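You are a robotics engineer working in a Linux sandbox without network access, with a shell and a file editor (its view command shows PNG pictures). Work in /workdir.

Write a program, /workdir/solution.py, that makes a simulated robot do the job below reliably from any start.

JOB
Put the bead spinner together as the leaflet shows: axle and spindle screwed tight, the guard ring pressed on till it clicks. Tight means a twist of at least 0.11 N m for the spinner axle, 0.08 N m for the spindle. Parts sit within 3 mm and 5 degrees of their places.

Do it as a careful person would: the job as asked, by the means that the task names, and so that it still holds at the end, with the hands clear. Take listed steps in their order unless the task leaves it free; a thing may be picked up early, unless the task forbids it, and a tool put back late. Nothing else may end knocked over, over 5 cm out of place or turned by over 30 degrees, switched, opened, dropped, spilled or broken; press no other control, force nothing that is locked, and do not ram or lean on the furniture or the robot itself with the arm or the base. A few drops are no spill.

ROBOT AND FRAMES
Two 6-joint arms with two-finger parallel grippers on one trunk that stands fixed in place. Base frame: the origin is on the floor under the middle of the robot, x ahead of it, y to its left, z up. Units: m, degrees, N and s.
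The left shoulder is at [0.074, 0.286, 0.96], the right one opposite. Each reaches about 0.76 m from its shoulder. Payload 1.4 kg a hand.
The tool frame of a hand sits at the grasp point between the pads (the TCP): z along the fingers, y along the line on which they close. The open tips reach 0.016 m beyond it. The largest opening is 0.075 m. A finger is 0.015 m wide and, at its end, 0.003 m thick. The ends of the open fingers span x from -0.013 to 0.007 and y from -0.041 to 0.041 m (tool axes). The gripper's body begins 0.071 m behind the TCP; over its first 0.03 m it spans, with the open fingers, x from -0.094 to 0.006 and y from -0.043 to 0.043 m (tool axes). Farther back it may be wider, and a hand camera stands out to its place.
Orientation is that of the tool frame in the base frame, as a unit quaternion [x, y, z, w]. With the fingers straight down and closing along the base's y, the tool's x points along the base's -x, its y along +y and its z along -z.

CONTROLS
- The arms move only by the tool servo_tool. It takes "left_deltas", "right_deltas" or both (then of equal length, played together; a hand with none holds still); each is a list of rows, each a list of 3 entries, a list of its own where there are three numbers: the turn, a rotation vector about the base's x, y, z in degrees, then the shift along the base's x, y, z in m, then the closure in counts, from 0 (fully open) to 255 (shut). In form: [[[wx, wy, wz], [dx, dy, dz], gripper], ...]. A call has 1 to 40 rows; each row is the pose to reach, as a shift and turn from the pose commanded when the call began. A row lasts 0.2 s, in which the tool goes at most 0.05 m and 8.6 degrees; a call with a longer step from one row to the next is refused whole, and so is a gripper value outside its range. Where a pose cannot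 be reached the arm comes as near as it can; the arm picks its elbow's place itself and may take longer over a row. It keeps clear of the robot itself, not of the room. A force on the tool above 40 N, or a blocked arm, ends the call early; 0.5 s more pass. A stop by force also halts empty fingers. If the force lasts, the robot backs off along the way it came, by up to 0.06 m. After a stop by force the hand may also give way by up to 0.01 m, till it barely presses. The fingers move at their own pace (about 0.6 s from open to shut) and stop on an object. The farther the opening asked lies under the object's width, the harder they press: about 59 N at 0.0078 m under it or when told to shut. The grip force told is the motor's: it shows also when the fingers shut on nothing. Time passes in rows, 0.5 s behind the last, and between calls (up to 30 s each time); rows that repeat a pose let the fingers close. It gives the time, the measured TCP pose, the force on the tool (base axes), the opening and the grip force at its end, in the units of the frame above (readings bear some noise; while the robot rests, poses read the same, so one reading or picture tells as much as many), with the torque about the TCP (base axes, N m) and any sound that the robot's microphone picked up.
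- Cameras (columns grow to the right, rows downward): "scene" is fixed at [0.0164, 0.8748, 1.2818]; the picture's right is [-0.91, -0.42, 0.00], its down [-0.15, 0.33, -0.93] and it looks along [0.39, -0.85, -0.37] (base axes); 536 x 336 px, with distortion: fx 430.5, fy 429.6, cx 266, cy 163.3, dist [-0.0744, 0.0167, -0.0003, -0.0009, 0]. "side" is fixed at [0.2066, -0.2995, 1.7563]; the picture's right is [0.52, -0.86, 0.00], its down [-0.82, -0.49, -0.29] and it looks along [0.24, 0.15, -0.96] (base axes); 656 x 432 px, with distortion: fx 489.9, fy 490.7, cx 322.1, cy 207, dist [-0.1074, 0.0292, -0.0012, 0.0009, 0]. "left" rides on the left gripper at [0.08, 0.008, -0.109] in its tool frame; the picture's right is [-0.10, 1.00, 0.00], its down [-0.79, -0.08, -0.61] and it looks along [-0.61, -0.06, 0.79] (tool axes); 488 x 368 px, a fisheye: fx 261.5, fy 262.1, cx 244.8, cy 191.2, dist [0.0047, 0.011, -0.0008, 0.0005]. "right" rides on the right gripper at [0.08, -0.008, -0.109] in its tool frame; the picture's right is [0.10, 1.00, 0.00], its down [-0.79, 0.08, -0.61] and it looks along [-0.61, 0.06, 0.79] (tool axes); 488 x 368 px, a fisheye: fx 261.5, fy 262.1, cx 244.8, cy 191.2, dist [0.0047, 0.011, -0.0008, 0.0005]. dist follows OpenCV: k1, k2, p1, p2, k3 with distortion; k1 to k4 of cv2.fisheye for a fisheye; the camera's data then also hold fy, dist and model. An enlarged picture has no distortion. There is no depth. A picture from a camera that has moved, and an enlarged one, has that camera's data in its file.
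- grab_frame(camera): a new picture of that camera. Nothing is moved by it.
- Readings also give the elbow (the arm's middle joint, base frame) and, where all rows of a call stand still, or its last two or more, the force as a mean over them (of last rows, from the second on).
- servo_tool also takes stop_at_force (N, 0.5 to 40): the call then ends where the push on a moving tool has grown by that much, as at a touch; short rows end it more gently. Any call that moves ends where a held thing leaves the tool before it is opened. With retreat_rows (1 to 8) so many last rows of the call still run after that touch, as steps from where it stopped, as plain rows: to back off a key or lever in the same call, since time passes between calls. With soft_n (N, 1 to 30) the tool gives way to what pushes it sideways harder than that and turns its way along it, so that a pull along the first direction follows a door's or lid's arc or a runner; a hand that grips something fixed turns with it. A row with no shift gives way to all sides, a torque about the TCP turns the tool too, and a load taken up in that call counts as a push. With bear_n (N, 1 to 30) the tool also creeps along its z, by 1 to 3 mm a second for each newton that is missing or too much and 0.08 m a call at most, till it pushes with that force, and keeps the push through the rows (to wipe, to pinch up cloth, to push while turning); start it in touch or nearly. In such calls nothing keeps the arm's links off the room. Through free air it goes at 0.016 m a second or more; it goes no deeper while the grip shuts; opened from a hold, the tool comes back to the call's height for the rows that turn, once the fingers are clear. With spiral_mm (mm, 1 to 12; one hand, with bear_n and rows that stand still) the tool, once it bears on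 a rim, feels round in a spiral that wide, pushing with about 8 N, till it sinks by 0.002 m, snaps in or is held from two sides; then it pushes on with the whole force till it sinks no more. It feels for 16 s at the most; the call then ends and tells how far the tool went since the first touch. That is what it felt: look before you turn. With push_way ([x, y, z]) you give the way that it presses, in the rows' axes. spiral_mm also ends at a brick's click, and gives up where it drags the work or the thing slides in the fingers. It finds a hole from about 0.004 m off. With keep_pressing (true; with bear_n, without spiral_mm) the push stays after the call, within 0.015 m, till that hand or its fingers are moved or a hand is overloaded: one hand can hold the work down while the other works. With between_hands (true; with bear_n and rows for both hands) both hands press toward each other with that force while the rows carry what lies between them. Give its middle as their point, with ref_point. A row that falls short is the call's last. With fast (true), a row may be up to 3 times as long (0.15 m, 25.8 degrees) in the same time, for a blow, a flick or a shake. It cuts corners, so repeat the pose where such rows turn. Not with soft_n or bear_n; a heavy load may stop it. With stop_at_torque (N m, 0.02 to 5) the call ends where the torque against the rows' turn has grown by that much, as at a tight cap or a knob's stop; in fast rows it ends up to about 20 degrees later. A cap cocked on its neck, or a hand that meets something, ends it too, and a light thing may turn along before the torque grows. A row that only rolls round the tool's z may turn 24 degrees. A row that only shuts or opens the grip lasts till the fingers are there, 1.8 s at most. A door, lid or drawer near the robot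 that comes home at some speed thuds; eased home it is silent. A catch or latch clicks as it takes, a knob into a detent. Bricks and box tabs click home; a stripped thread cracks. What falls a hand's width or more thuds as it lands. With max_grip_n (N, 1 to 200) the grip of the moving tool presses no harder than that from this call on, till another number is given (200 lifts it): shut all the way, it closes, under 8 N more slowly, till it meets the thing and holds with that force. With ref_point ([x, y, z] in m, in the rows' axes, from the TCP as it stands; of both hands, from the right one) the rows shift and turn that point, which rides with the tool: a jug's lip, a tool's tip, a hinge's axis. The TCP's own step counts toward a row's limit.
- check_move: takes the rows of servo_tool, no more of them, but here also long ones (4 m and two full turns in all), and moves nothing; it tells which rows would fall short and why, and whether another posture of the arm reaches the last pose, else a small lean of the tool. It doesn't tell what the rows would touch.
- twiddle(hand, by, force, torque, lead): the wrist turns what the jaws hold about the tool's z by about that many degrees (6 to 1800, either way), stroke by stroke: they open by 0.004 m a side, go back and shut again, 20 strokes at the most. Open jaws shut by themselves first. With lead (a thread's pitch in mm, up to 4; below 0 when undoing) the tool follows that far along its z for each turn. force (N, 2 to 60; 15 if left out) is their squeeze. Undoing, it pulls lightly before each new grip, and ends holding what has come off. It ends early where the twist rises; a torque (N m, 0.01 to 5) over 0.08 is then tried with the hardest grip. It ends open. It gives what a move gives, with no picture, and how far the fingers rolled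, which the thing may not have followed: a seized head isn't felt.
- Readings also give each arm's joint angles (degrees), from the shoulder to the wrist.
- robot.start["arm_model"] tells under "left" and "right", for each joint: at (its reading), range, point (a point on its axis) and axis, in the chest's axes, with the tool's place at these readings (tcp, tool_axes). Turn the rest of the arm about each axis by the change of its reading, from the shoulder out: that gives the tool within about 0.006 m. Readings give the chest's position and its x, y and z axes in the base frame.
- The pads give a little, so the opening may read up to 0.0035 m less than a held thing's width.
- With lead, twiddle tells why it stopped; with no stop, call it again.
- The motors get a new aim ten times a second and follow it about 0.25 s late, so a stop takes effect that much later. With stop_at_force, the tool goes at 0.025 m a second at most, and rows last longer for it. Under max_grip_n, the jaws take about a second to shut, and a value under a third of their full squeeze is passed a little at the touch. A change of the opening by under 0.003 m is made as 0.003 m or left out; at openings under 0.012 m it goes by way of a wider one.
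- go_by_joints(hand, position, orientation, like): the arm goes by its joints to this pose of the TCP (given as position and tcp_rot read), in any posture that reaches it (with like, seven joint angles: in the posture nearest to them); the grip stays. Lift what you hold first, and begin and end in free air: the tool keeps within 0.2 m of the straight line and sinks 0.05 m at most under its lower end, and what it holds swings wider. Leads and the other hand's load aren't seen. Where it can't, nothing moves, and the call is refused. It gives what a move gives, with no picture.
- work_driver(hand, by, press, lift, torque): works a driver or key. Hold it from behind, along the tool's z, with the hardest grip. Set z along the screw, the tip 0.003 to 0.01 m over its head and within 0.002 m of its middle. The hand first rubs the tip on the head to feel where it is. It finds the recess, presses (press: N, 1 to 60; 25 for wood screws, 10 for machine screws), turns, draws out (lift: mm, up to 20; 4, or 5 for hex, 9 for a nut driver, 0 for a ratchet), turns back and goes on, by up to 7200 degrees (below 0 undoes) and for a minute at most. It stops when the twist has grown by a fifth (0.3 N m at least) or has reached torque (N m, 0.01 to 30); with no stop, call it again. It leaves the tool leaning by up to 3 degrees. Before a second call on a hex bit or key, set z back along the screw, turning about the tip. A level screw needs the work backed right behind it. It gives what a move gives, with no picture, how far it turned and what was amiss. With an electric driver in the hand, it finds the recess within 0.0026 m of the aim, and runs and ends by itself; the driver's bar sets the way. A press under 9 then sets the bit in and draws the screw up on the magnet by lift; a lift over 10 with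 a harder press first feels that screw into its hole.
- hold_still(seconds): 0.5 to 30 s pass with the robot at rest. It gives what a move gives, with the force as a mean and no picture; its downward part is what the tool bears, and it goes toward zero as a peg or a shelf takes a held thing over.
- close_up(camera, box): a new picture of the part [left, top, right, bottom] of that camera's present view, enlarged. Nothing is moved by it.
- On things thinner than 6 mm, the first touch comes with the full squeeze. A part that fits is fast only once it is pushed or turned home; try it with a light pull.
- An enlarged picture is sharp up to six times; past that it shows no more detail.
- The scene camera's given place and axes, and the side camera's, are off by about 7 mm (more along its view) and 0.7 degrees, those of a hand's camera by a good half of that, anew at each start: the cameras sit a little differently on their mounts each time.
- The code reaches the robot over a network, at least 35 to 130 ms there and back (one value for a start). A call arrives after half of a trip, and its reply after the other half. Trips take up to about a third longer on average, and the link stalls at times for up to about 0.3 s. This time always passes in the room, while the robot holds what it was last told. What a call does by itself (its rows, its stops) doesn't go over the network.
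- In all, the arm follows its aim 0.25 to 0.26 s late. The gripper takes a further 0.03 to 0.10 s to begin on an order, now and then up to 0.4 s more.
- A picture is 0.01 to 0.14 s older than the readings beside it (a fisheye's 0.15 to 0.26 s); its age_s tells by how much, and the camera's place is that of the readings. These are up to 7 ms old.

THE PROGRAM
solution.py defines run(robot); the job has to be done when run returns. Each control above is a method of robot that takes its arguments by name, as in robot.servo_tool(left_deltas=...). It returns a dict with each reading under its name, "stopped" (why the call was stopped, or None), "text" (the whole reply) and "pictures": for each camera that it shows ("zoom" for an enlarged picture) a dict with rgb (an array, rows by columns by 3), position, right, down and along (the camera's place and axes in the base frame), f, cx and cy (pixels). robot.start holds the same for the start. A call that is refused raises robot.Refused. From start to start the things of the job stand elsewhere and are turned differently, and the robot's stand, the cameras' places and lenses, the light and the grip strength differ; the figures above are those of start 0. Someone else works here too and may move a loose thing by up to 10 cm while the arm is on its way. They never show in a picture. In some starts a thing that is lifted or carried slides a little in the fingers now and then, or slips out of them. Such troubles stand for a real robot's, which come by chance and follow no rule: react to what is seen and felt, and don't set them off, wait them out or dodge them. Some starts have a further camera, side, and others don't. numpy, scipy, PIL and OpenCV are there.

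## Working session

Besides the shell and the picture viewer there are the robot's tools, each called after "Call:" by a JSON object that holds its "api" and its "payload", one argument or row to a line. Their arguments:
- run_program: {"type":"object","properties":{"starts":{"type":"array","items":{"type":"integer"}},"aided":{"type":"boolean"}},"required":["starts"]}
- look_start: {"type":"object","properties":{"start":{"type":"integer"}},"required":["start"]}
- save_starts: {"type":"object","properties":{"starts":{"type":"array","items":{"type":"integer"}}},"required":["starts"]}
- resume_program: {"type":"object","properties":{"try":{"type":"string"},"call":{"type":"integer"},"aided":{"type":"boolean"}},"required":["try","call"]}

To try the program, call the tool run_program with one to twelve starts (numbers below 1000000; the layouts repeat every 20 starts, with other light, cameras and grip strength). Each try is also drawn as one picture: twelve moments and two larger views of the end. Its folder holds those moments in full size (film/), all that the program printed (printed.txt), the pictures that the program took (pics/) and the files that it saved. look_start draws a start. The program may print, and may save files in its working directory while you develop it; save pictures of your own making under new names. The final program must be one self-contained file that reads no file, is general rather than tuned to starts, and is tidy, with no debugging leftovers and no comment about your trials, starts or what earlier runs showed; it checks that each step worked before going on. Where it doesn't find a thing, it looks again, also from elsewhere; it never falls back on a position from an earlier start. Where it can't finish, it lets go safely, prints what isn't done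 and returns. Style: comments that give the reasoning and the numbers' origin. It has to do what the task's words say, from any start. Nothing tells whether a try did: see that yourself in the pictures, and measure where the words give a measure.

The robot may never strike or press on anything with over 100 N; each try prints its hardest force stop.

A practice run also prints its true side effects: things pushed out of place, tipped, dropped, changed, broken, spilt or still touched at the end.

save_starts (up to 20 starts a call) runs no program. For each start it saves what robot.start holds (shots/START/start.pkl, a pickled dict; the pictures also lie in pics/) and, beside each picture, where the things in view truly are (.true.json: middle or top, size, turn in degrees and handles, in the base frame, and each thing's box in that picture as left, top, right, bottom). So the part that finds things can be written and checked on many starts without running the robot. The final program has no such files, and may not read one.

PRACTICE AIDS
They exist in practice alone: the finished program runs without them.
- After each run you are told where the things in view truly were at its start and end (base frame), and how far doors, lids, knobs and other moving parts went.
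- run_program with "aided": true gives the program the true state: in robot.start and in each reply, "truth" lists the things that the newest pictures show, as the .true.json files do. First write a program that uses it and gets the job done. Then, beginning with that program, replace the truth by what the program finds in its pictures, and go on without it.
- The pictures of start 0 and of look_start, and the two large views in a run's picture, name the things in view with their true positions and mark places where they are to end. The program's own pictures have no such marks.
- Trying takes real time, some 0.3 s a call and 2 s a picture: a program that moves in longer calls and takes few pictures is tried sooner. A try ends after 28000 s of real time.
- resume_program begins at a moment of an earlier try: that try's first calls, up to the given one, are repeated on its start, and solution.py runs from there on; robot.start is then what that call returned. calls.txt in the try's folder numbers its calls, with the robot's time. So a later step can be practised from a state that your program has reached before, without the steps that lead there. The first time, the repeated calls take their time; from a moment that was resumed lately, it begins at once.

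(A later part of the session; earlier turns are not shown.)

```bash
cd /workdir; ls; wc -l src/*.py dev/lab.py; ls runs | tail -8; cat runs/035_start10/log.txt | cut -c1-220
```

```text
dev
mk.sh
mont.py
ov.sh
pics
runs
shots
show.py
solution.py
src
src_old1
st_bowl.pkl
st_bowlhover.pkl
st_collar.pkl
st_holding.pkl
st_hover.pkl
st_hover22.pkl
st_hover29.pkl
st_hover45.pkl
st_in.pkl
st_on22.pkl
st_on29.pkl
st_on45.pkl
st_open.pkl
st_pinched.pkl
st_prepress.pkl
st_pressed.pkl
st_ring.pkl
st_seated.pkl
st_sgrip.pkl
st_shover.pkl
st_speck0.pkl
st_stack.pkl
st_t0.pkl
st_t1.pkl
st_t2.pkl
start0
tr.py
v
  172 src/a_geometry.py
  371 src/b_vision.py
   51 src/c_parts.py
  302 src/d_hands.py
  156 src/e_finding.py
  145 src/f_bench.py
  368 src/g_handling.py
  300 src/h_job.py
  103 dev/lab.py
 1968 total
033_start8
033_start9
034_start10
034_start11
035_start0
035_start10
035_start3
035_start7
   0    0.0 DUMP 0
   0    0.0 STEP 0 find the parts
   3    4.5   o000 l sight 0.65/72 [-5.5  9.3 -0.7 -0.5 -0.2  0.5]
   5    8.1   o001 l sight 0.89/169 [-11.3  -1.1  -0.2  -0.1  -0.4  -3.3]
   7   11.3   o002 l sight 0.62/111 [-3.3  0.2 -0.  -0.2 -0.6 -0.1]
   9   13.4   o003 l sight 0.80/75 [-0.7  2.7  0.3 -1.  -0.7  0. ]
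  12   20.9   o004 r sight 0.80/90 [-3.7 -3.2 -0.4  0.2 -0.  -0.9]
  14   24.3   o005 r sight 0.65/159 [-1.4 -0.6  0.3 -0.  -0.1 -0.9]
  16   26.5   o006 r sight 0.59/140 [-1.1 -1.  -0.2  0.3 -0.  -0.4]
  16   26.5 FOUND foot [462.1 -97.3] -86 rack [ 394.8 -275.7] axle (332, -83, 753, -26, 89) earing (306, -275, 768, 0, 0) sleeve (347, -277, 773, 0, 0) earing (382, -273, 768, 0, 0) bowl (458, 85, 769, 0, 0) d ring (327,
  16   26.5 DUMP 1
  16   26.5 STEP 1 screw the axle in
  22   48.9   o007 r AXLE 0.73/221 [-1.  -2.3  1.3  0.3  0.6 -0.6]
  24   50.4   o008 r AXLE 0.76/247 [ 0.1 -0.3 -0.1 -0.1 -0.3  0.1]
  28   55.3 AT axle right hd -28 lean 23 room 33 miss [0.4 0.5 2.3]
  29   57.1 shut right 0.0067
  31   59.4   o009 r AXLE 0.85/190 [-0.4  1.3  2.2  0.1  0.4 -0.1]
  33   65.2   o010 r sight 0.92/237 [-0.1  0.4  0.  -0.   0.1 -0.4]
  34   65.2   o011 r AXLE 0.82/189 [-0.2  0.2 -0.1  0.3 -0.   0. ]
  39   69.4   o012 r FOOT 0.80/129 [-0.1 -0.5  0.4  0.1  0.  -0.5]
  40   69.4   o013 r AXLE 0.79/190 [-0.2  0.1 -0.   0.   0.1 -0. ]
  43   71.8   o014 r FOOT 0.66/162 [ 0.3  0.3 -0.   0.  -0.2 -0.2]
  47   76.4 press 1.5 short [-1.4 -0.2 -0.2]
  50   80.0   o015 r sight 0.99/138 [0.4 0.1 0.1 0.1 0.2 0.1]
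  51   80.0   o016 r AXLE 0.66/188 [-0.1 -0.2 -1.1 -0.6 -2.2 -0. ]
  51   80.0 CONFIRMED axle T:r axle [0.463, -0.073] y174 t0 z0.756 T:r foot [0.464, -0.096] y-87 t0 z0.74
  56   89.4   o017 r AXLE 0.63/158 [ 2.1  0.8  0.5  1.3 -0.2  0. ]
  59   91.8   o018 r AXLE 0.63/211 [-0.2 -0.6  0.4  2.7 -0.1  0. ]
  60   93.8 AT axle right hd 89 lean 35 room 54 miss [-0.4 -0.6 -1.2]
  80  251.8   o019 r sight 1.00/119 [-2.  -1.3 -0.   0.2 -0.9 -1.6]
  81  251.8   o020 r AXLE 0.48/196 [-0.6 -1.8  2.3  1.4 -0.7  0. ]
  81  251.8 CONFIRMED axle T:r axle [0.46, -0.075] y176 t0 z0.752 T:r foot [0.459, -0.098] y-91 t0 z0.74
  86  266.6   o021 l AXLE 0.64/164 [-2.7 -0.   5.  -0.5 -3.2 -0. ]
  89  268.9   o022 l AXLE 0.63/211 [-0.  -1.5 -0.9  0.8 -2.9  0. ]
  90  270.9 AT axle left hd 0 lean 45 room 54 miss [ 0.3 -0.3  1.4]
  94  275.0 twist 4 0.02 T:r axle [0.46, -0.075] y176 t0 z0.752 T:r foot [0.459, -0.098] y-91 t0 z0.74
  95  276.4 shut left 0.0247
  96  278.2 twist 1 0.15 T:r axle [0.459, -0.076] y171 t0 z0.752 T:r foot [0.458, -0.099] y-92 t0 z0.74
  97  279.1 twist 1 0.27 T:r axle [0.459, -0.076] y169 t0 z0.752 T:r foot [0.458, -0.099] y-92 t0 z0.74
 100  282.3 twist 4 0.22 T:r axle [0.459, -0.076] y169 t0 z0.752 T:r foot [0.458, -0.099] y-92 t0 z0.74
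 101  283.8 SAID stops so far: 1 | stopped in row 2 (left hand): the arm was blocked; the commanded pose is now the measured one
 101  283.8 TROUBLE stopped in row 2 (left hand): the arm was blocked; the commanded pose is now the measured one [('screw_in_axle', 1671), ('tighten', 1641), ('new', 1936), ('press', 863), ('play', 834)]
 102  285.4 SAID stops so far: 1
 103  287.1 SAID stops so far: 1
 104  289.1 SAID stops so far: 1
 105  290.9 SAID stops so far: 1
 106  291.9 SAID stops so far: 1
 107  291.9   o023 l AXLE 0.58/159 [-4.4 -0.6  5.4 -0.2 -2.8 -0. ]
 108  293.3 SAID stops so far: 1
 109  294.3 SAID stops so far: 1
 110  294.3   o024 l AXLE 0.63/212 [ 0.9 -0.9 -1.   0.5 -2.5 -0. ]
 111  296.2 SAID stops so far: 1
 112  297.2 SAID stops so far: 1
 112  297.2 AT axle left hd 0 lean 45 room 54 miss [-1.  -0.1  0.8]
 113  298.1 SAID stops so far: 1
 114  299.2 SAID stops so far: 1
 115  300.3 SAID stops so far: 1
 116  301.3 SAID stops so far: 1
 116  301.3 twist 4 0.02 T:r axle [0.46, -0.075] y169 t0 z0.752 T:r foot [0.459, -0.098] y-92 t0 z0.74
 117  302.7 SAID stops so far: 1
 117  302.7 shut left 0.0245
 118  304.7 SAID stops so far: 1
 118  304.7 twist 1 0.47 T:r axle [0.46, -0.076] y167 t0 z0.752 T:r foot [0.458, -0.099] y-94 t0 z0.74
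 119  305.7 SAID stops so far: 1
 120  306.8 SAID stops so far: 1
 121  307.9 SAID stops so far: 1
 121  307.9 twist 4 0.38 T:r axle [0.46, -0.076] y167 t0 z0.752 T:r foot [0.458, -0.099] y-94 t0 z0.74
 122  310.2 SAID stops so far: 1
 123  312.4 SAID stops so far: 1
 124  312.4   o025 l sight 0.94/217 [-0.9 -0.5  0.1  0.1  0.1 -5.4]
 125  312.4   o026 l AXLE 0.62/198 [ 1.3 -0.2  1.2 -1.5 -4.7 -0. ]
 125  312.4 CONFIRMED axle T:r axle [0.46, -0.076] y167 t0 z0.752 T:r foot [0.458, -0.099] y-94 t0 z0.74
 125  312.4 DUMP 2
 125  312.4 STEP 2 slide the first bearing on
 126  321.6 SAID stops so far: 1
 127  323.1 SAID stops so far: 1
 128  325.6 SAID stops so far: 1
 129  326.5 SAID stops so far: 1
 130  326.5   o027 r BEARING 0.70/347 [-6.2 -2.9 -1.1 -0.2  0.6  0. ]
 131  328.2 SAID stops so far: 1
 132  328.2   o028 r BEARING 0.67/424 [ 0.9 -0.9 -0.3 -0.1  0.6  0. ]
 133  330.3 SAID stops so far: 1
 133  330.3 AT first bearing right hd 0 lean 0 room 47 miss [ 0.2  0.2 -0.1]
 134  332.1 SAID stops so far: 1
 134  332.1 shut right 0.0209
 135  334.4 SAID stops so far: 1
 136  334.4   o029 r BEARING 0.82/430 [ 1.1  0.4  2.3  0.2  0.  -0.1]
 137  339.5 SAID stops so far: 1
 138  339.5   o030 r sight 1.00/159 [-2.2 -1.9 -0.   0.2 -0.2 -0.1]
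 139  339.5   o031 r BEARING 0.78/435 [-0.5  0.3 -0.4 -0.1 -0.2 -0. ]
 140  340.9 SAID stops so far: 1
 141  341.9 SAID stops so far: 1
 142  342.9 SAID stops so far: 1
 143  343.8 SAID stops so far: 1
 144  343.8   o032 r Stack 0.43/207 [-1.9  0.5 -1.2  0.2 -0.6 -0. ]
 145  343.8   o033 r BEARING 0.75/435 [ 0.1 -0.   0.1 -0.1 -0.1  0. ]
 146  345.5 SAID stops so far: 1
 147  346.4 SAID stops so far: 1
 148  347.4 SAID stops so far: 1
 149  348.4 SAID stops so far: 1
 150  348.4   o034 r Stack 0.45/108 [-3.5  1.9 -6.6 -0.4  0.8 -0. ]
 151  349.8 SAID stops so far: 1
 152  350.8 SAID stops so far: 1
 153  351.7 SAID stops so far: 1
 154  352.8 SAID stops so far: 1
 155  354.6 SAID stops so far: 1
 155  354.6 press 1.5 short [ 2.5  0.8 12.2]
 156  356.6 SAID stops so far: 1
 157  356.6   o035 r BEARING 0.67/430 [ 1.7 -0.5 -0.1  0.   0.3  0.1]
 158  357.8 SAID stops so far: 1
 159  358.8 SAID stops so far: 1
 160  359.8 SAID stops so far: 1
 161  360.8 SAID stops so far: 1
 162  360.8   o036 r Stack 0.39/98 [-1.8 -0.3 -1.5 -0.2  0.2  0. ]
 163  361.9 SAID stops so far: 1
 164  362.9 SAID stops so far: 1
 165  363.9 SAID stops so far: 1
 166  364.8 SAID stops so far: 1
 167  366.6 SAID stops so far: 1
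 167  366.6 press 1.5 short [ 3.2  1.  10.5]
 168  368.6 SAID stops so far: 1
 169  368.6   o037 r BEARING 0.75/439 [ 1.8 -1.1  1.2 -5.6 -0.8 -0.3]
 170  370.1 SAID stops so far: 1
 171  371.0 SAID stops so far: 1
 172  372.0 SAID stops so far: 1
 173  373.0 SAID stops so far: 1
 174  373.0   o038 r Stack 0.13/67 [ 0.2  0.8  0.2  0.2 -0.3  0. ]
 174  373.0 TROUBLE the place for the first bearing is not to be seen [('<lambda>', 1834), ('slide_on', 1680), ('mount', 1602), ('put_in', 1547)]
 175  374.9 SAID stops so far: 1
 176  374.9   o039 r BEARING 0.73/444 [ 1.4 -0.4 -0.5 -0.  -0.2  0.1]
 177  377.1 SAID stops so far: 1
 178  377.1   o040 r sight 1.00/136 [-1.2 -1.3 -0.   0.3 -0.3 -0.2]
 179  377.1   o041 r BEARING 0.73/445 [-0.1  0.1 -0.1  0.1  0.2  0. ]
 180  378.6 SAID stops so far: 1
 181  379.6 SAID stops so far: 1
 182  379.6   o042 r Stack 0.51/212 [-0.5  0.1 -0.1 -0.3 -0.6  0. ]
 183  379.6   o043 r BEARING 0.77/445 [ 0.  -0.   0.  -0.  -0.1 -0. ]
 184  381.3 SAID stops so far: 1
 185  382.2 SAID stops so far: 1
 186  383.2 SAID stops so far: 1
 187  383.2   o044 r Stack 0.49/173 [-0.7  1.1 -1.  -0.   0.3 -0. ]
 188  384.4 SAID stops so far: 1
 189  385.3 SAID stops so far: 1
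 190  386.3 SAID stops so far: 1
 191  387.3 SAID stops so far: 1
 192  389.1 SAID stops so far: 1
 192  389.1 press 1.5 short [-1.3 -0.3  1.1]
 193  391.5 SAID stops so far: 1
 193  391.5 press 1.5 short [-1.6  0.   1.3]
 194  393.0 SAID stops so far: 1
 195  395.2 SAID stops so far: 1
 196  395.2   o045 r sight 1.00/148 [-0.4 -0.4 -0.   0.2 -0.2 -0. ]
 197  395.2   o046 r BEARING 0.70/294 [-0.9  0.2  1.   0.3  0.2 -0. ]
 197  395.2 CONFIRMED first bearing T:earing [0.388, -0.274] y91 t0 z0.765 T:earing [0.46, -0.076] y-162 t0 z0.774 T:r foot [0.458, -0.099] y-94 t0 z0.74
 197  395.2 DUMP 3
 197  395.2 STEP 3 slide the sleeve on
 198  399.7 SAID stops so far: 1
 199  404.5 SAID stops so far: 1
 200  405.4 SAID stops so far: 1
 201  405.4   o047 r SLEEVE 0.98/170 [-5.4 -3.1 -0.6 -0.6  0.2 -0. ]
 202  407.0 SAID stops so far: 1
 203  407.0   o048 r SLEEVE 0.99/212 [ 0.2  0.6  0.1 -0.5 -0.4 -0. ]
 204  409.0 SAID stops so far: 1
 204  409.0 AT sleeve right hd -19 lean 10 room 46 miss [-0.7 -0.1  1.3]
 205  411.0 SAID stops so far: 1
 205  411.0 shut right 0.0128
 206  413.4 SAID stops so far: 1
 207  413.4   o049 r SLEEVE 0.90/99 [ 0.7  0.6  2.5 -0.1 -1.  -0.1]
 208  416.4 SAID stops so far: 1
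 209  416.4   o050 r sight 0.95/124 [ 0.2 -0.   0.   0.   0.2 -0. ]
 210  416.4   o051 r SLEEVE 0.92/101 [ 0.1  0.1 -0.2 -0.2 -0.  -0. ]
 211  417.7 SAID stops so far: 1
 212  417.7   o052 r Stack 0.58/354 [ 0.8 -0.1 -0.4 -0.3 -0.3 -0. ]
 213  417.7   o053 r SLEEVE 0.92/100 [ 0.1  0.  -0.1 -0.   0.  -0. ]
 214  419.4 SAID stops so far: 1
 215  420.3 SAID stops so far: 1
 216  420.3   o054 r Stack 0.60/347 [-0.  -0.3 -0.6  0.  -0.   0. ]
 217  421.6 SAID stops so far: 1
 218  422.6 SAID stops so far: 1
 219  423.5 SAID stops so far: 1
 220  424.5 SAID stops so far: 1
 221  426.3 SAID stops so far: 1
 221  426.3 press 1.5 short [-1.2 -1.1 -2.5]
 222  428.3 SAID stops so far: 1
 222  428.3 press 1.5 short [-1.1 -0.8 -1.3]
 223  429.9 SAID stops so far: 1
 224  431.8 SAID stops so far: 1
 225  431.8   o055 r sight 1.00/129 [ 0.2 -0.1 -0.   0.1  0.2 -0.1]
 226  431.8   o056 r SLEEVE 0.86/161 [-0.9 -0.4  2.9  1.3 -1.7  0. ]
 226  431.8 CONFIRMED sleeve T:sleeve [0.46, -0.077] y138 t0 z0.781 T:r foot [0.458, -0.099] y-94 t0 z0.74
 226  431.8 DUMP 4
 226  431.8 STEP 4 slide the second bearing on
 227  436.7 SAID stops so far: 1
 228  440.2 SAID stops so far: 1
 229  441.2 SAID stops so far: 1
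 230  441.2   o057 r BEARING 0.66/330 [ 2.8 -4.9 -1.8 -0.1  0.5  0. ]
 231  442.9 SAID stops so far: 1
 232  442.9   o058 r BEARING 0.64/417 [ 0.2 -0.5 -0.3 -0.1  0.7  0. ]
 233  445.0 SAID stops so far: 1
 234  446.0 SAID stops so far: 1
 235  446.9 SAID stops so far: 1
 235  446.9 AT second bearing right hd -49 lean 15 room 51 miss [ 0.5 -0.3  0.2]
 236  448.9 SAID stops so far: 1
 236  448.9 shut right 0.0207
 237  451.3 SAID stops so far: 1
 238  451.3   o059 r BEARING 0.87/416 [ 1.   0.9  0.7 -0.1  0.3 -0.1]
 239  455.5 SAID stops so far: 1
 240  455.5   o060 r sight 0.92/131 [ 0.   0.1  0.  -0.   0.   0. ]
 241  455.5   o061 r BEARING 0.84/418 [-0.1 -0.1 -0.1 -0.1  0.   0. ]
 242  456.9 SAID stops so far: 1
 243  457.9 SAID stops so far: 1
 244  458.8 SAID stops so far: 1
 245  459.9 SAID stops so far: 1
 246  459.9   o062 r Stack 0.56/341 [ 0.2  0.5 -0.1 -0.3  0.2  0. ]
 247  459.9   o063 r BEARING 0.83/418 [ 0.  -0.  -0.1  0.   0.   0. ]
 248  461.7 SAID stops so far: 1
 249  462.7 SAID stops so far: 1
 250  463.6 SAID stops so far: 1
 251  464.6 SAID stops so far: 1
 252  464.6   o064 r Stack 0.53/337 [-0.2  0.3 -0.4  0.1 -0.3  0. ]
 253  465.9 SAID stops so far: 1
 254  466.9 SAID stops so far: 1
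 255  468.7 SAID stops so far: 1
 255  468.7 press 1.5 short [-0.6 -0.6 -1.9]
 256  470.2 SAID stops so far: 1
 257  472.4 SAID stops so far: 1
 258  472.4   o065 r sight 1.00/120 [ 0.   0.   0.1 -0.1  0.1 -0. ]
 259  472.4   o066 r BEARING 0.72/355 [-0.2  0.3  0.9 -0.1  0.1  0. ]
 259  472.4 CONFIRMED second bearing T:earing [0.46, -0.077] y180 t0 z0.797 T:earing [0.46, -0.076] y-162 t0 z0.774 T:r foot [0.458, -0.099] y-94 t0 z0.74
 259  472.4 DUMP 5
 259  472.4 STEP 5 lay the spindle ready
 260  476.1 SAID stops so far: 1
 262  481.9 SAID stops so far: 1
 263  484.8 SAID stops so far: 1
 264  485.7 SAID stops so far: 1
 265  485.7   o067 r SPINDLE 0.98/163 [ 0.6  0.7 -2.6  0.6  0.4  0.8]
 266  487.4 SAID stops so far: 1
 267  488.4 SAID stops so far: 1
 268  488.4   o068 r SPINDLE 0.93/183 [-1.1  0.9  0.1  0.3  0.2  0.3]
 269  490.4 SAID stops so far: 1
 270  491.4 SAID stops so far: 1
 270  491.4 AT spindle right hd -56 lean 3 room 42 miss [-0.1 -0.4  0.2]
 271  493.4 SAID stops so far: 1
 271  493.4 shut right 0.0128
 272  495.7 SAID stops so far: 1
 273  497.1 SAID stops so far: 1
 274  498.3 SAID stops so far: 1
 275  499.3 SAID stops so far: 1
 276  501.1 SAID stops so far: 1
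 276  501.1 press 1 short [-0.9 -1.7  0.8]
 277  502.6 SAID stops so far: 1
 278  504.6 SAID stops so far: 1
 279  504.6   o069 r SPINDLE 0.98/178 [ 2.  -6.6 -2.1  0.8  0.5 -0.3]
 279  504.6 DUMP 6
 279  504.6 STEP 6 set the bowl on
 280  507.7 SAID stops so far: 1
 281  512.3 SAID stops so far: 1
 282  513.3 SAID stops so far: 1
 283  513.3   o070 r BOWL 0.81/322 [-2.4 -0.2  1.6 -0.4  0.4  0. ]
 284  515.0 SAID stops so far: 1
 285  515.9 SAID stops so far: 1
 286  515.9   o071 r BOWL 0.77/325 [-0.7  0.5  0.1 -0.4  0.5  0. ]
 287  517.9 SAID stops so far: 1
 288  518.9 SAID stops so far: 1
 288  518.9 AT bowl right hd 39 lean 35 room 60 miss [0.5 1.  0.8]
 289  520.7 SAID stops so far: 1
 289  520.7 shut right 0.0333
 290  523.0 SAID stops so far: 1
 291  523.0   o072 r BOWL 0.83/284 [ 0.1 -0.3  0.7 -0.5  0.6  0. ]
 292  525.8 SAID stops so far: 1
 293  525.8   o073 r sight 0.97/70 [-0.  -0.1  0.1 -0.1  0.2 -0.1]
 294  525.8   o074 r BOWL 0.89/282 [ 0.   0.2 -0.1  0.  -0.  -0. ]
 295  527.2 SAID stops so far: 1
 296  528.2 SAID stops so far: 1
 297  529.1 SAID stops so far: 1
 298  529.1   o075 r Stack 0.67/403 [-0.   1.  -0.   0.4  0.3  0. ]
 299  531.9 SAID stops so far: 1
 300  532.9 SAID stops so far: 1
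 301  535.1 SAID stops so far: 1
 301  535.1 press 1.5 short [-1.3  0.6 -4. ]
 302  537.5 SAID stops so far: 1
 302  537.5 press 1.5 short [-1.2  0.1 -1. ]
 303  539.0 SAID stops so far: 1
 304  541.2 SAID stops so far: 1
 305  541.2   o076 r sight 0.89/62 [-0.   0.5 -0.2 -0.  -0.6 -0.4]
 306  541.2   o077 r BOWL 0.90/364 [-0.5 -0.5 -0.4 -0.5  0.6  0. ]
 306  541.2 CONFIRMED bowl T:r bowl [0.46, -0.077] y85 t0 z0.774 T:r foot [0.458, -0.099] y-94 t0 z0.74
 306  541.2 DUMP 7
 306  541.2 STEP 7 press the guard ring on
 307  546.0 SAID stops so far: 1
 308  548.5 SAID stops so far: 1
 309  549.4 SAID stops so far: 1
 310  549.4   o078 r RING 0.86/324 [-0.7  0.1  0.7  0.1  0.3 -0. ]
 311  551.0 SAID stops so far: 1
 312  551.0   o079 r RING 0.86/341 [-0.3 -0.1 -0.4  0.   0.4 -0. ]
 313  553.0 SAID stops so far: 1
 313  553.0 AT guard ring right hd 39 lean 25 room 70 miss [ 0.3 -0.3 -1.4]
 314  555.5 SAID stops so far: 1
 314  555.5 shut right 0.0034
 315  557.9 SAID stops so far: 1
 316  557.9   o080 r RING 0.90/282 [ 2.5  2.6  1.7  1.6  1.3 -1.1]
 317  561.1 SAID stops so far: 1
 318  561.1   o081 r sight 0.97/102 [ 0.1 -0.2 -0.   0.2 -0.1 -0. ]
 319  561.1   o082 r RING 0.98/282 [-0.  -0.   0.2  0.2 -0.1 -0. ]
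 320  562.5 SAID stops so far: 1
 321  563.5 SAID stops so far: 1
 322  563.5   o083 r BOWL 0.94/191 [-0.5 -0.1 -0.6 -0.1  1.  -0. ]
 323  563.5   o084 r RING 0.98/279 [ 0.1  0.1  0.1  0.1  0.  -0. ]
 324  565.4 SAID stops so far: 1
 325  565.4   o085 r BOWL 0.80/200 [-1.  -0.4 -0.4 -0.7  1.1  0. ]
 326  566.8 SAID stops so far: 1
 327  567.8 SAID stops so far: 1
 328  568.8 SAID stops so far: 1
 329  569.7 SAID stops so far: 1
 330  571.5 SAID stops so far: 1
 330  571.5 press 1.5 short [-1.9 -2.   1.5]
 331  573.1 SAID stops so far: 1
 332  575.2 SAID stops so far: 1
 333  575.2   o086 r sight 0.93/88 [-0.   0.1  0.   0.   0.   0. ]
 334  575.2   o087 r RING 0.91/380 [-2.  -2.1  1.5  2.9 -1.4 -0. ]
 334  575.2 CONFIRMED guard ring T:d ring [0.457, -0.08] y-129 t4 z0.801 T:r foot [0.458, -0.099] y-94 t0 z0.74
 335  580.2 SAID stops so far: 1
 336  581.8 SAID stops so far: 1
 337  587.1 SAID stops so far: 1
 338  588.0 SAID stops so far: 1
 339  589.0 SAID stops so far: 1
 340  590.0 SAID stops so far: 1
 341  591.0 SAID stops so far: 1
 342  591.0   o088 l RING 0.96/294 [ 4.5 -1.1  4.2  3.6 -2.5  0. ]
 343  592.6 SAID stops so far: 1
 344  592.6   o089 l RING 0.92/318 [-1.2 -0.6 -0.3  3.7 -2.4  0. ]
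 345  594.7 SAID stops so far: 1
 346  595.7 SAID stops so far: 1
 347  596.6 SAID stops so far: 1
 347  596.6 AT guard ring left hd -53 lean 45 room 73 miss [-0.7 -0.8  0.7]
 348  597.8 SAID stops so far: 1
 348  597.8 press 3 short [ -4.3   5.  -11.2]
 349  599.6 SAID stops so far: 1
 349  599.6 TROUBLE the guard ring did not click [('press_ring_on', 1715)]
 350  601.4 SAID stops so far: 1
 351  603.3 SAID stops so far: 1
 352  605.0 SAID stops so far: 1
 353  605.9 SAID stops so far: 1
 354  605.9   o090 l RING 0.96/302 [ 2.1 -3.5  4.1  3.1 -3.1  0. ]
 355  607.5 SAID stops so far: 1
 356  607.5   o091 l RING 0.92/326 [-0.5  0.  -0.4  3.2 -3.  -0. ]
 357  609.6 SAID stops so far: 1
 358  610.6 SAID stops so far: 1
 358  610.6 AT guard ring left hd -53 lean 45 room 73 miss [ 0.  -0.3  2.2]
 359  611.8 SAID stops so far: 1
 359  611.8 press 3 short [-3.2  5.2 -9.3]
 360  613.5 SAID stops so far: 1
 360  613.5 TROUBLE the guard ring did not click [('press_ring_on', 1715)]
 361  615.4 SAID stops so far: 1
 362  616.8 SAID stops so far: 1
 363  617.7 SAID stops so far: 1
 364  617.7   o092 l RING 0.94/281 [ 5.6  0.3  3.4  0.6 -0.6  0. ]
 365  619.4 SAID stops so far: 1
 366  619.4   o093 l RING 0.90/306 [ 0.1  0.6 -0.9  0.7 -0.6  0. ]
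 367  621.4 SAID stops so far: 1
 368  622.4 SAID stops so far: 1
 368  622.4 AT guard ring left hd -53 lean 45 room 73 miss [0.  0.9 0.4]
 369  623.6 SAID stops so far: 1
 369  623.6 press 3 short [-2.7  1.4 -3.5]
 370  624.7 SAID stops so far: 1
 370  624.7 press 8 short [ -5.2   7.4 -14.4]
 371  626.9 SAID stops so far: 1
 371  626.9 TROUBLE the guard ring did not click [('press_ring_on', 1715)]
 372  628.7 SAID stops so far: 1
 373  630.5 SAID stops so far: 1
 374  632.1 SAID stops so far: 1
 375  633.1 SAID stops so far: 1
 376  633.1   o094 l RING 0.93/284 [ 3.6 -1.1  2.9  0.8 -0.9  0. ]
 377  634.8 SAID stops so far: 1
 378  634.8   o095 l RING 0.91/306 [ 1.1  1.2 -1.1  1.  -0.8 -0. ]
 379  636.9 SAID stops so far: 1
 380  637.8 SAID stops so far: 1
 381  638.8 SAID stops so far: 1
 381  638.8 AT guard ring left hd -53 lean 45 room 73 miss [ 0.2 -0.5  1.5]
 382  640.0 SAID stops so far: 1
 382  640.0 press 3 short [-2.9  1.9 -3.1]
 383  641.2 SAID stops so far: 1
 383  641.2 press 8 short [ -5.4   7.  -13.7]
 384  643.3 SAID stops so far: 1
 384  643.3 TROUBLE the guard ring did not click [('press_ring_on', 1715)]
 385  645.1 SAID stops so far: 1
 386  646.9 SAID stops so far: 1
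 387  648.5 SAID stops so far: 1
 388  649.5 SAID stops so far: 1
 389  649.5   o096 l RING 0.94/282 [ 3.6 -1.   2.7  0.7 -0.9  0. ]
 390  651.1 SAID stops so far: 1
 391  651.1   o097 l RING 0.91/323 [-0.3 -0.3 -0.3  0.9 -0.8  0. ]
 392  653.2 SAID stops so far: 1
 392  653.2 AT guard ring left hd -53 lean 45 room 73 miss [-0.4  0.9 -0.8]
 393  654.4 SAID stops so far: 1
 393  654.4 press 3 short [-1.7  0.4 -0.8]
 394  655.6 SAID stops so far: 1
 394  655.6 press 8 short [-2.9  0.2 -3.5]
 395  656.7 SAID stops so far: 1
 395  656.7 press 13 short [-4.7  1.4 -7. ]
 396  659.3 SAID stops so far: 1
 396  659.3 TROUBLE the guard ring did not click [('press_ring_on', 1715)]
 397  661.1 SAID stops so far: 1
 398  662.9 SAID stops so far: 1
 399  664.5 SAID stops so far: 1
 400  665.5 SAID stops so far: 1
 401  666.5 SAID stops so far: 1
 402  667.4 SAID stops so far: 1
 403  668.4 SAID stops so far: 1
 404  668.4   o098 l RING 0.91/286 [ 3.7 -1.1  3.1  0.6 -0.6  0. ]
 405  670.1 SAID stops so far: 1
 406  671.2 SAID stops so far: 1
 407  671.2   o099 l RING 0.91/307 [ 0.7  1.9 -2.5  0.6 -0.7  0. ]
 408  673.2 SAID stops so far: 1
 408  673.2 AT guard ring left hd -53 lean 45 room 73 miss [-0.5  1.  -0.3]
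 409  674.4 SAID stops so far: 1
 409  674.4 press 3 short [-0.8 -0.6  0.9]
 410  675.5 SAID stops so far: 1
 410  675.5 press 8 short [-2.2  0.2 -5.1]
 411  677.2 SAID stops so far: 2 | stopped in row 3 (left hand): the arm was blocked (hand on something outside); the commanded pose is now the measured one
 411  677.2 TROUBLE stopped in row 3 (left hand): the arm was blocked (hand on something outside); the commanded pose is now the measured one [('press_ring_on', 1708), ('new', 1936), ('press', 863), ('play', 834)]
 412  679.0 SAID stops so far: 2
 412  679.0 DUMP end
 413  684.3 SAID stops so far: 2
```

```bash
cd /workdir; cat src/h_job.py
```

```text
# ---------------------------------------------------------------- the job

class Job(Bench):
    """The leaflet's steps. Each can be called again after a trouble, and goes on from where it is."""

    def __init__(self, robot):
        super().__init__(robot)
        self.robot = robot
        self.axle, *self.stack, self.bowl, self.ring, self.spindle, self.needle = self.parts

    def holder_of(self, part):
        """The hand that has the part; it is looked for and fetched if need be."""
        for hand in self.hands.values():
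            if hand.part is part:
                return hand
        self.locate(part)
        return self.fetch(part)

    def locate(self, part):
        for _ in range(2):
            if self.place(part) is None:
                self.survey()
        if self.place(part) is None:
            raise Trouble(f"the {part.name} is not to be seen")

    def mount(self, part, mark, mouth, sink, heights, release, proud, turn=None):
        """Put a part in (lengths in mm, as put_in has them), lower it till it is so far above its
        seat, let go, and see that it rests so proud of the seat."""
        hand = self.holder_of(part)
        if turn is None:
            self.check_grip(hand)
            ways = self.space().ways(hand.side, raised(self.seat(part), max(release, 5) * MM), hand.held,
                                     part.opening, (mouth + heights[0] - release) * MM)
            turn = (cheapest(ways, f"the hand has no room to put the {part.name} in")[1] @ hand.held)[:3, :3]
        over = self.put_in(hand, turn, mark, mouth * MM, sink * MM, np.array(heights) * MM)
        if mouth - sink > release:
            hand.press(straight(hand.meant, over((release - mouth) * MM), 4 * MM), 1.5, hand.held[:3, 3])
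        self.let_go(hand, part.opening, part.standoff)
        self.confirm(hand, part, proud * MM)

    def on_axle(self):
        """What stands on the foot's insert so far, as a mark to steer by."""
        members = [part for part in (self.axle, *self.stack) if part.mounted]
        return Stack([(part.shape, part.seat[2] - self.axle.seat[2]) for part in members]), pose(self.axle.seat)

    def run_down(self, part, height, degrees, squeeze, push):
        """Turn a part down its thread stroke by stroke, holding it at this height (mm)."""
        grips = [grip((0, 0, height), lean, (0, 0, 9)) for lean in (20, 35, 50)]
        _, side, tool, stroke = self.space(part).longest_stroke(self.hands, self.place(part), grips, 0.028, 130)
        hand, place = self.approach(side, part, tool, 0.028)
        start = hand.meant
        for _ in range(int(np.ceil(degrees / stroke))):
            way = arc(start, place[:3, 3], -stroke)
            hand.queue_grip(0)
            hand.queue(way, -push * Z, PAD)
            hand.queue(way[-1:])
            hand.queue_grip(part.width + 0.012)
            hand.queue(arc(way[-1], place[:3, 3], stroke))
        hand.play(max_grip_n=squeeze)
        self.let_go(hand, 0.028, part.standoff)
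        self.confirm(hand, part, 0.0)

    def tighten(self, hand, centre, stroke, step, push, twist, extra, gives=lambda: False):
        """Turn in small steps till the wrist feels this twist, then some steps more. What the
        joints' friction adds to the reading is first found with open fingers."""
        start, opening = hand.meant, hand.opening
        for _ in range(int(600 / stroke)):
            hand.follow(arc(start, centre, -4))
            idle, left = hand.twist(4), None
            hand.shut(60)
            if not hand.is_holding:
                raise Trouble("the fingers missed what is to be tightened")
            for count in range(int((stroke - 4) / step)):
                hand.press(arc(hand.meant, centre, -step), push, PAD)
                if left is None and (hand.twist(1) - idle > twist - 0.03 and hand.twist(4) - idle > twist
                                     or count % 3 == 2 and gives()):
                    left = extra + 1
                left = left and left - 1
                if left == 0:
                    return
            hand.open(opening)
            hand.follow(arc(hand.meant, centre, wrap(bearing_of(start[:3, 1]) - bearing_of(hand.meant[:3, 1]))))
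            hand.go(start)
        raise Trouble("it does not get tight")

    def screw_in_axle(self):
        axle = self.axle
        if not axle.mounted:
            self.mount(axle, (FOOT, pose()), 9, 3.8, (30, 8), 5.2, 5.2)
        if axle.proud:
            # The thread is 4.1 turns long. A light grip slips on the shaft when the collar has landed.
            self.run_down(axle, 37, 1620, 25, 6)
        # The collar gives the leverage, and 14 N on it hold the foot on the table up to 0.35 N m.
        grips = [grip((-2, 0, 12.5), lean, CORNER / MM) for lean in (25, 35, 45)]
        _, side, tool, stroke = self.space(axle).longest_stroke(
            self.hands, raised(self.seat(axle), 5 * MM), grips, 0.045, 70)
        hand, place = self.approach(side, axle, raised(tool, -5 * MM), 0.045)
        heading = self.foot[:3, 0]

        def foot_turns():
            self.calibration.foot_may_have_moved(1 * MM, 3)
            return self.sight(hand)[1] and angle(self.foot[:3, 0], heading) > 4

        self.tighten(hand, place[:3, 3], stroke, 5, 14, 0.2, 0, foot_turns)
        axle.fast = True
        self.let_go(hand, 0.045, axle.standoff)
        self.calibration.foot_may_have_moved(2 * MM, 2)
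        self.confirm(hand, axle, 0.0)

    def slide_on(self, part):
        # It is let go a little above its seat, where the fingertips still clear the collar.
        mouth = (self.axle.seat[2] + AXLE.height - part.seat[2]) / MM
        self.mount(part, self.on_axle(), mouth, 5.5, (30, 8), 4, 0)

    def lay_spindle_ready(self):
        """Bowl and ring may leave no room to turn the spindle round, so that is done before."""
        self.locate(self.spindle)
        self.bowl.mounted = self.ring.mounted = True
        way = self.ways_to_fetch(self.spindle)
        self.bowl.mounted = self.ring.mounted = False
        if not way(self.spindle.place):
            self.lay_ready(self.spindle, way)

    def set_bowl(self):
        # The bowl hides the axle from close by. Its bore meets the upper bearing 30 mm above its seat.
        self.mount(self.bowl, self.on_axle(), 33, 10, (62,), 0, 0)

    def press_ring_on(self):
        ring = self.ring
        if not ring.mounted:
            self.mount(ring, (BOWL, pose(self.bowl.seat)), 6.6, 5.6, (45, 12), 1, 1)
        # The bowl rocks on its bearings, so both fingertips press at once, across the ring's collar.
        grips = [grip((0, 0, 24 + 4), lean, CORNER / MM) for lean in (15, 25, 35, 45)]
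        space = self.space(ring)
        _, side, tool = cheapest([(cost, side, tool) for side in self.hands for held in grips for cost, tool
                                  in space.ways(side, self.place(ring), held, 0.0725, ring.standoff)],
                                 "no arm has room over the guard ring")
        hand, _ = self.approach(side, ring, tool, 0.0725)
        touch = raised(hand.meant, -4 * MM)
        for force in (3, 8, 13, 18, 23, 28, 32):
            hand.press([touch] * 2, force, CORNER)
            ring.fast = ring.fast or "snap" in hand.reply["text"] or "click" in hand.reply["text"]
            if ring.fast or (hand.tool - touch)[2, 3] < -6 * MM:
                break
        hand.queue([touch])
        hand.go(raised(touch, ring.standoff))
        if not ring.fast:
            raise Trouble("the guard ring did not click")
        self.confirm(hand, ring, 0.0)

    def screw_on_spindle(self):
        spindle, ring = self.spindle, self.ring
        if not spindle.mounted:
            self.mount(spindle, (RING, pose(ring.seat)), 11, 4.5, (40, 10), 6.5, 6)
        if spindle.proud:
            # The thread is 6 turns long. Pressed down, the bowl's bearings drag more than it does.
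            self.run_down(spindle, 51, 2500, 40, 9)
        # To tighten it, one hand pinches the ring's collar while the other turns.
        pinches = [grip((4, across * 37.5, 16.5 + 4), lean, CORNER / MM) for across in (1, -1) for lean in (45, 55)]
        grips = [grip((0, 0, 52), lean, (0, 0, 8)) for lean in (50, 62)]
        space, plans = self.space(ring), []
        for side, held in itertools.product(self.hands, pinches):
            for cost, tool in space.ways(side, self.place(ring), held, 0.018, ring.standoff, range(-180, 180, 15)):
                if cost < 3 and 25 < ARM_SIGN[side] * bearing_of(tool[:3, 2]) < 100:
                    beside = self.space(spindle, [carry(tool, gripper(0.018))])
                    turn = beside.longest_stroke([OTHER[side]], self.place(spindle), grips, 0.04, 60,
                                                 spindle.standoff, apart_from=tool)
                    plans += [(cost + turn[0], side, tool, *turn[2:])] if turn else []
        _, side, pinch, tool, stroke = cheapest(plans, "the hands have no room to tighten the spindle")
        holder, _ = self.approach(side, ring, raised(pinch, -4 * MM), 0.018)
        hand, place = self.approach(OTHER[side], spindle, tool, 0.04, alone=False)
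        holder.shut(30)
        if not holder.is_holding:
            raise Trouble("the fingers missed the guard ring")
        # Past 0.16 N m the bowl slips in the ring, so some steps more do the thread no harm.
        self.tighten(hand, place[:3, 3], stroke, 4, 2, 0.11, 3)
        spindle.fast = True
        holder.open(0.018)
        self.let_go(hand, 0.04, spindle.standoff)
        self.confirm(hand, spindle, 0.0)
        self.park(hand)
        holder.go(raised(holder.tool, ring.standoff))

    def see_hook(self):
        """How far the needle's hook is turned from the x axis of its place, seen from well above."""
        needle = self.needle
        hand = self.hand_over(carry(self.place(needle), STEM[-1]))
        if needle.mounted:
            self.sight(hand)
        place = self.place(needle)
        fit = self.look(hand, NEEDLE, place, rest_spread(NEEDLE, place, 6 * MM, 2 * MM) + spread(0, [1.5, 1.5, 0]),
                        needle, carry(place, STEM[15]))
        turn, clearness = hook_turn(fit.view, fit.pose)
        if fit.support < 0.35 or clearness < 2:
            self.lose(needle)
        if not needle.mounted:
            needle.place = place = settled(NEEDLE, needle.rests, fit.pose)
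        return bearing_of(place[:3, :3].T @ fit.pose[:3, :3] @ rot(Z, turn) @ X)

    def next_needle_move(self, hook):
        """The first of the moves that end with the needle in the foot and its hook along the foot's y.

        The hook must stay between the fingers or ahead of them, so one grip can't always turn it
        far enough. Gives side, grip, the grip's turn about the needle, whether it goes to the foot,
        and the turn at which it ends. Turns are counted in tens of degrees."""
        needle, space = self.needle, self.space(self.needle)
        places = {True: self.seat(needle)} | ({} if needle.mounted else {False: needle.place})
        moves = []
        for side, held in itertools.product(self.hands, needle.grips):
            clear = [not in_gripper(carry(held @ pose(r=rot(Z, hook + 10 * k)), HOOK), needle.width, 1.5 * MM).any()
                     for k in range(36)]
            poses = [(cost, in_foot, k) for in_foot, place in places.items() for k, (cost, _) in enumerate(
                space.ways(side, place, held, needle.opening, needle.standoff, range(0, 360, 10))) if cost < 3]
            moves += [(a[0] + b[0] + 1, clear, *a[1:], side, held, *b[1:]) for a in poses for b in poses
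                      if b[1] > a[1] or b[1] == a[1] and places[a[1]][2, 2] > 0.9]

        @functools.cache
        def best(in_foot, turned_by, most):
            options = []
            for cost, clear, here, first, side, held, there, last in moves:
                if here == in_foot and clear[(turned_by - first) % 36]:
                    after = (turned_by + last - first) % 36
                    if there and abs(wrap(hook + 10 * after - 90)) <= 5:
                        options.append((cost, side, held, first, there, last + wrap(90 - hook) / 10 - wrap(10 * after) / 10))
                    elif most > 1:
                        options.append((cost + (best(there, after, most - 1) or [np.inf])[0], side, held, first, there, last))
            return cheapest(options)

        return cheapest([best(needle.mounted, 0, 3) or [np.inf]], "no arm can turn the needle as it has to stand")[1:]

    def stand_needle(self):
        needle = self.needle
        for _ in range(8):
            self.locate(needle)
            hook = self.see_hook()
            if needle.mounted and abs(wrap(hook - 90)) < 2:
                needle.fast = True
                return
            side, held, first, to_foot, last = self.next_needle_move(hook)
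            tool = self.place(needle) @ pose(r=rot(Z, 10 * first)) @ inv(held)
            if to_foot and not needle.mounted:
                self.take(needle, side, tool, held, needle.width, needle.opening)
                self.mount(needle, (FOOT, pose()), 16.5, 7, (30, 8), 0, 0, self.foot[:3, :3] @ rot(Z, 10 * last))
            else:
                hand, place = self.approach(side, needle, tool, needle.opening)
                hand.shut(20)
                hand.follow(arc(hand.meant, place[:3, 3], wrap(10 * (last - first))))
                self.let_go(hand, needle.opening, needle.standoff)
        raise Trouble("the needle's hook does not stay as the leaflet shows it")

    def recover(self, keep):
        """Get the hands out into free air. A part that is still held is kept, or laid on the table."""
        for hand in self.hands.values():
            hand.rows = []
            if hand.part and not hand.is_holding or not hand.part and hand.closure == 255:
                hand.open(min(hand.opening + 0.015, WIDEST))
                hand.part = None
            if hand.tool[2, 3] < 0.9:
                hand.queue([hand.tool])
                hand.follow(sweep(hand.side, [hand.joints, overhead(hand.side, hand.tool, hand.tool[2, 3] + 0.05)]))
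            if hand.part and not keep:
                self.put_aside(hand)

    def steps(self):
        first, sleeve, second = self.stack
        return [("find the parts", self.survey), ("screw the axle in", self.screw_in_axle),
                ("slide the first bearing on", lambda: self.slide_on(first)),
                ("slide the sleeve on", lambda: self.slide_on(sleeve)),
                ("slide the second bearing on", lambda: self.slide_on(second)),
                ("lay the spindle ready", self.lay_spindle_ready),
                ("set the bowl on", self.set_bowl), ("press the guard ring on", self.press_ring_on),
                ("screw the spindle on", self.screw_on_spindle), ("stand the needle in the foot", self.stand_needle)]

    def attempt(self, action, *arguments):
        """Whether an action ran without trouble."""
        try:
            action(*arguments)
            return True
        except (Trouble, self.robot.Refused) as trouble:
            print("Trouble:", trouble)
            return False

    def do(self, step):
        for count in range(6):
            if self.attempt(step):
                return True
            self.attempt(self.recover, count % 2 == 0)
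        return False


def run(robot):
    job = Job(robot)
    left = job.steps()
    while left and job.do(left[0][1]):
        left.pop(0)
    for hand in job.hands.values():
        job.attempt(job.park, hand)
    print("Not done: " + "; ".join(name for name, _ in left) if left else "The bead spinner is put together.")
```

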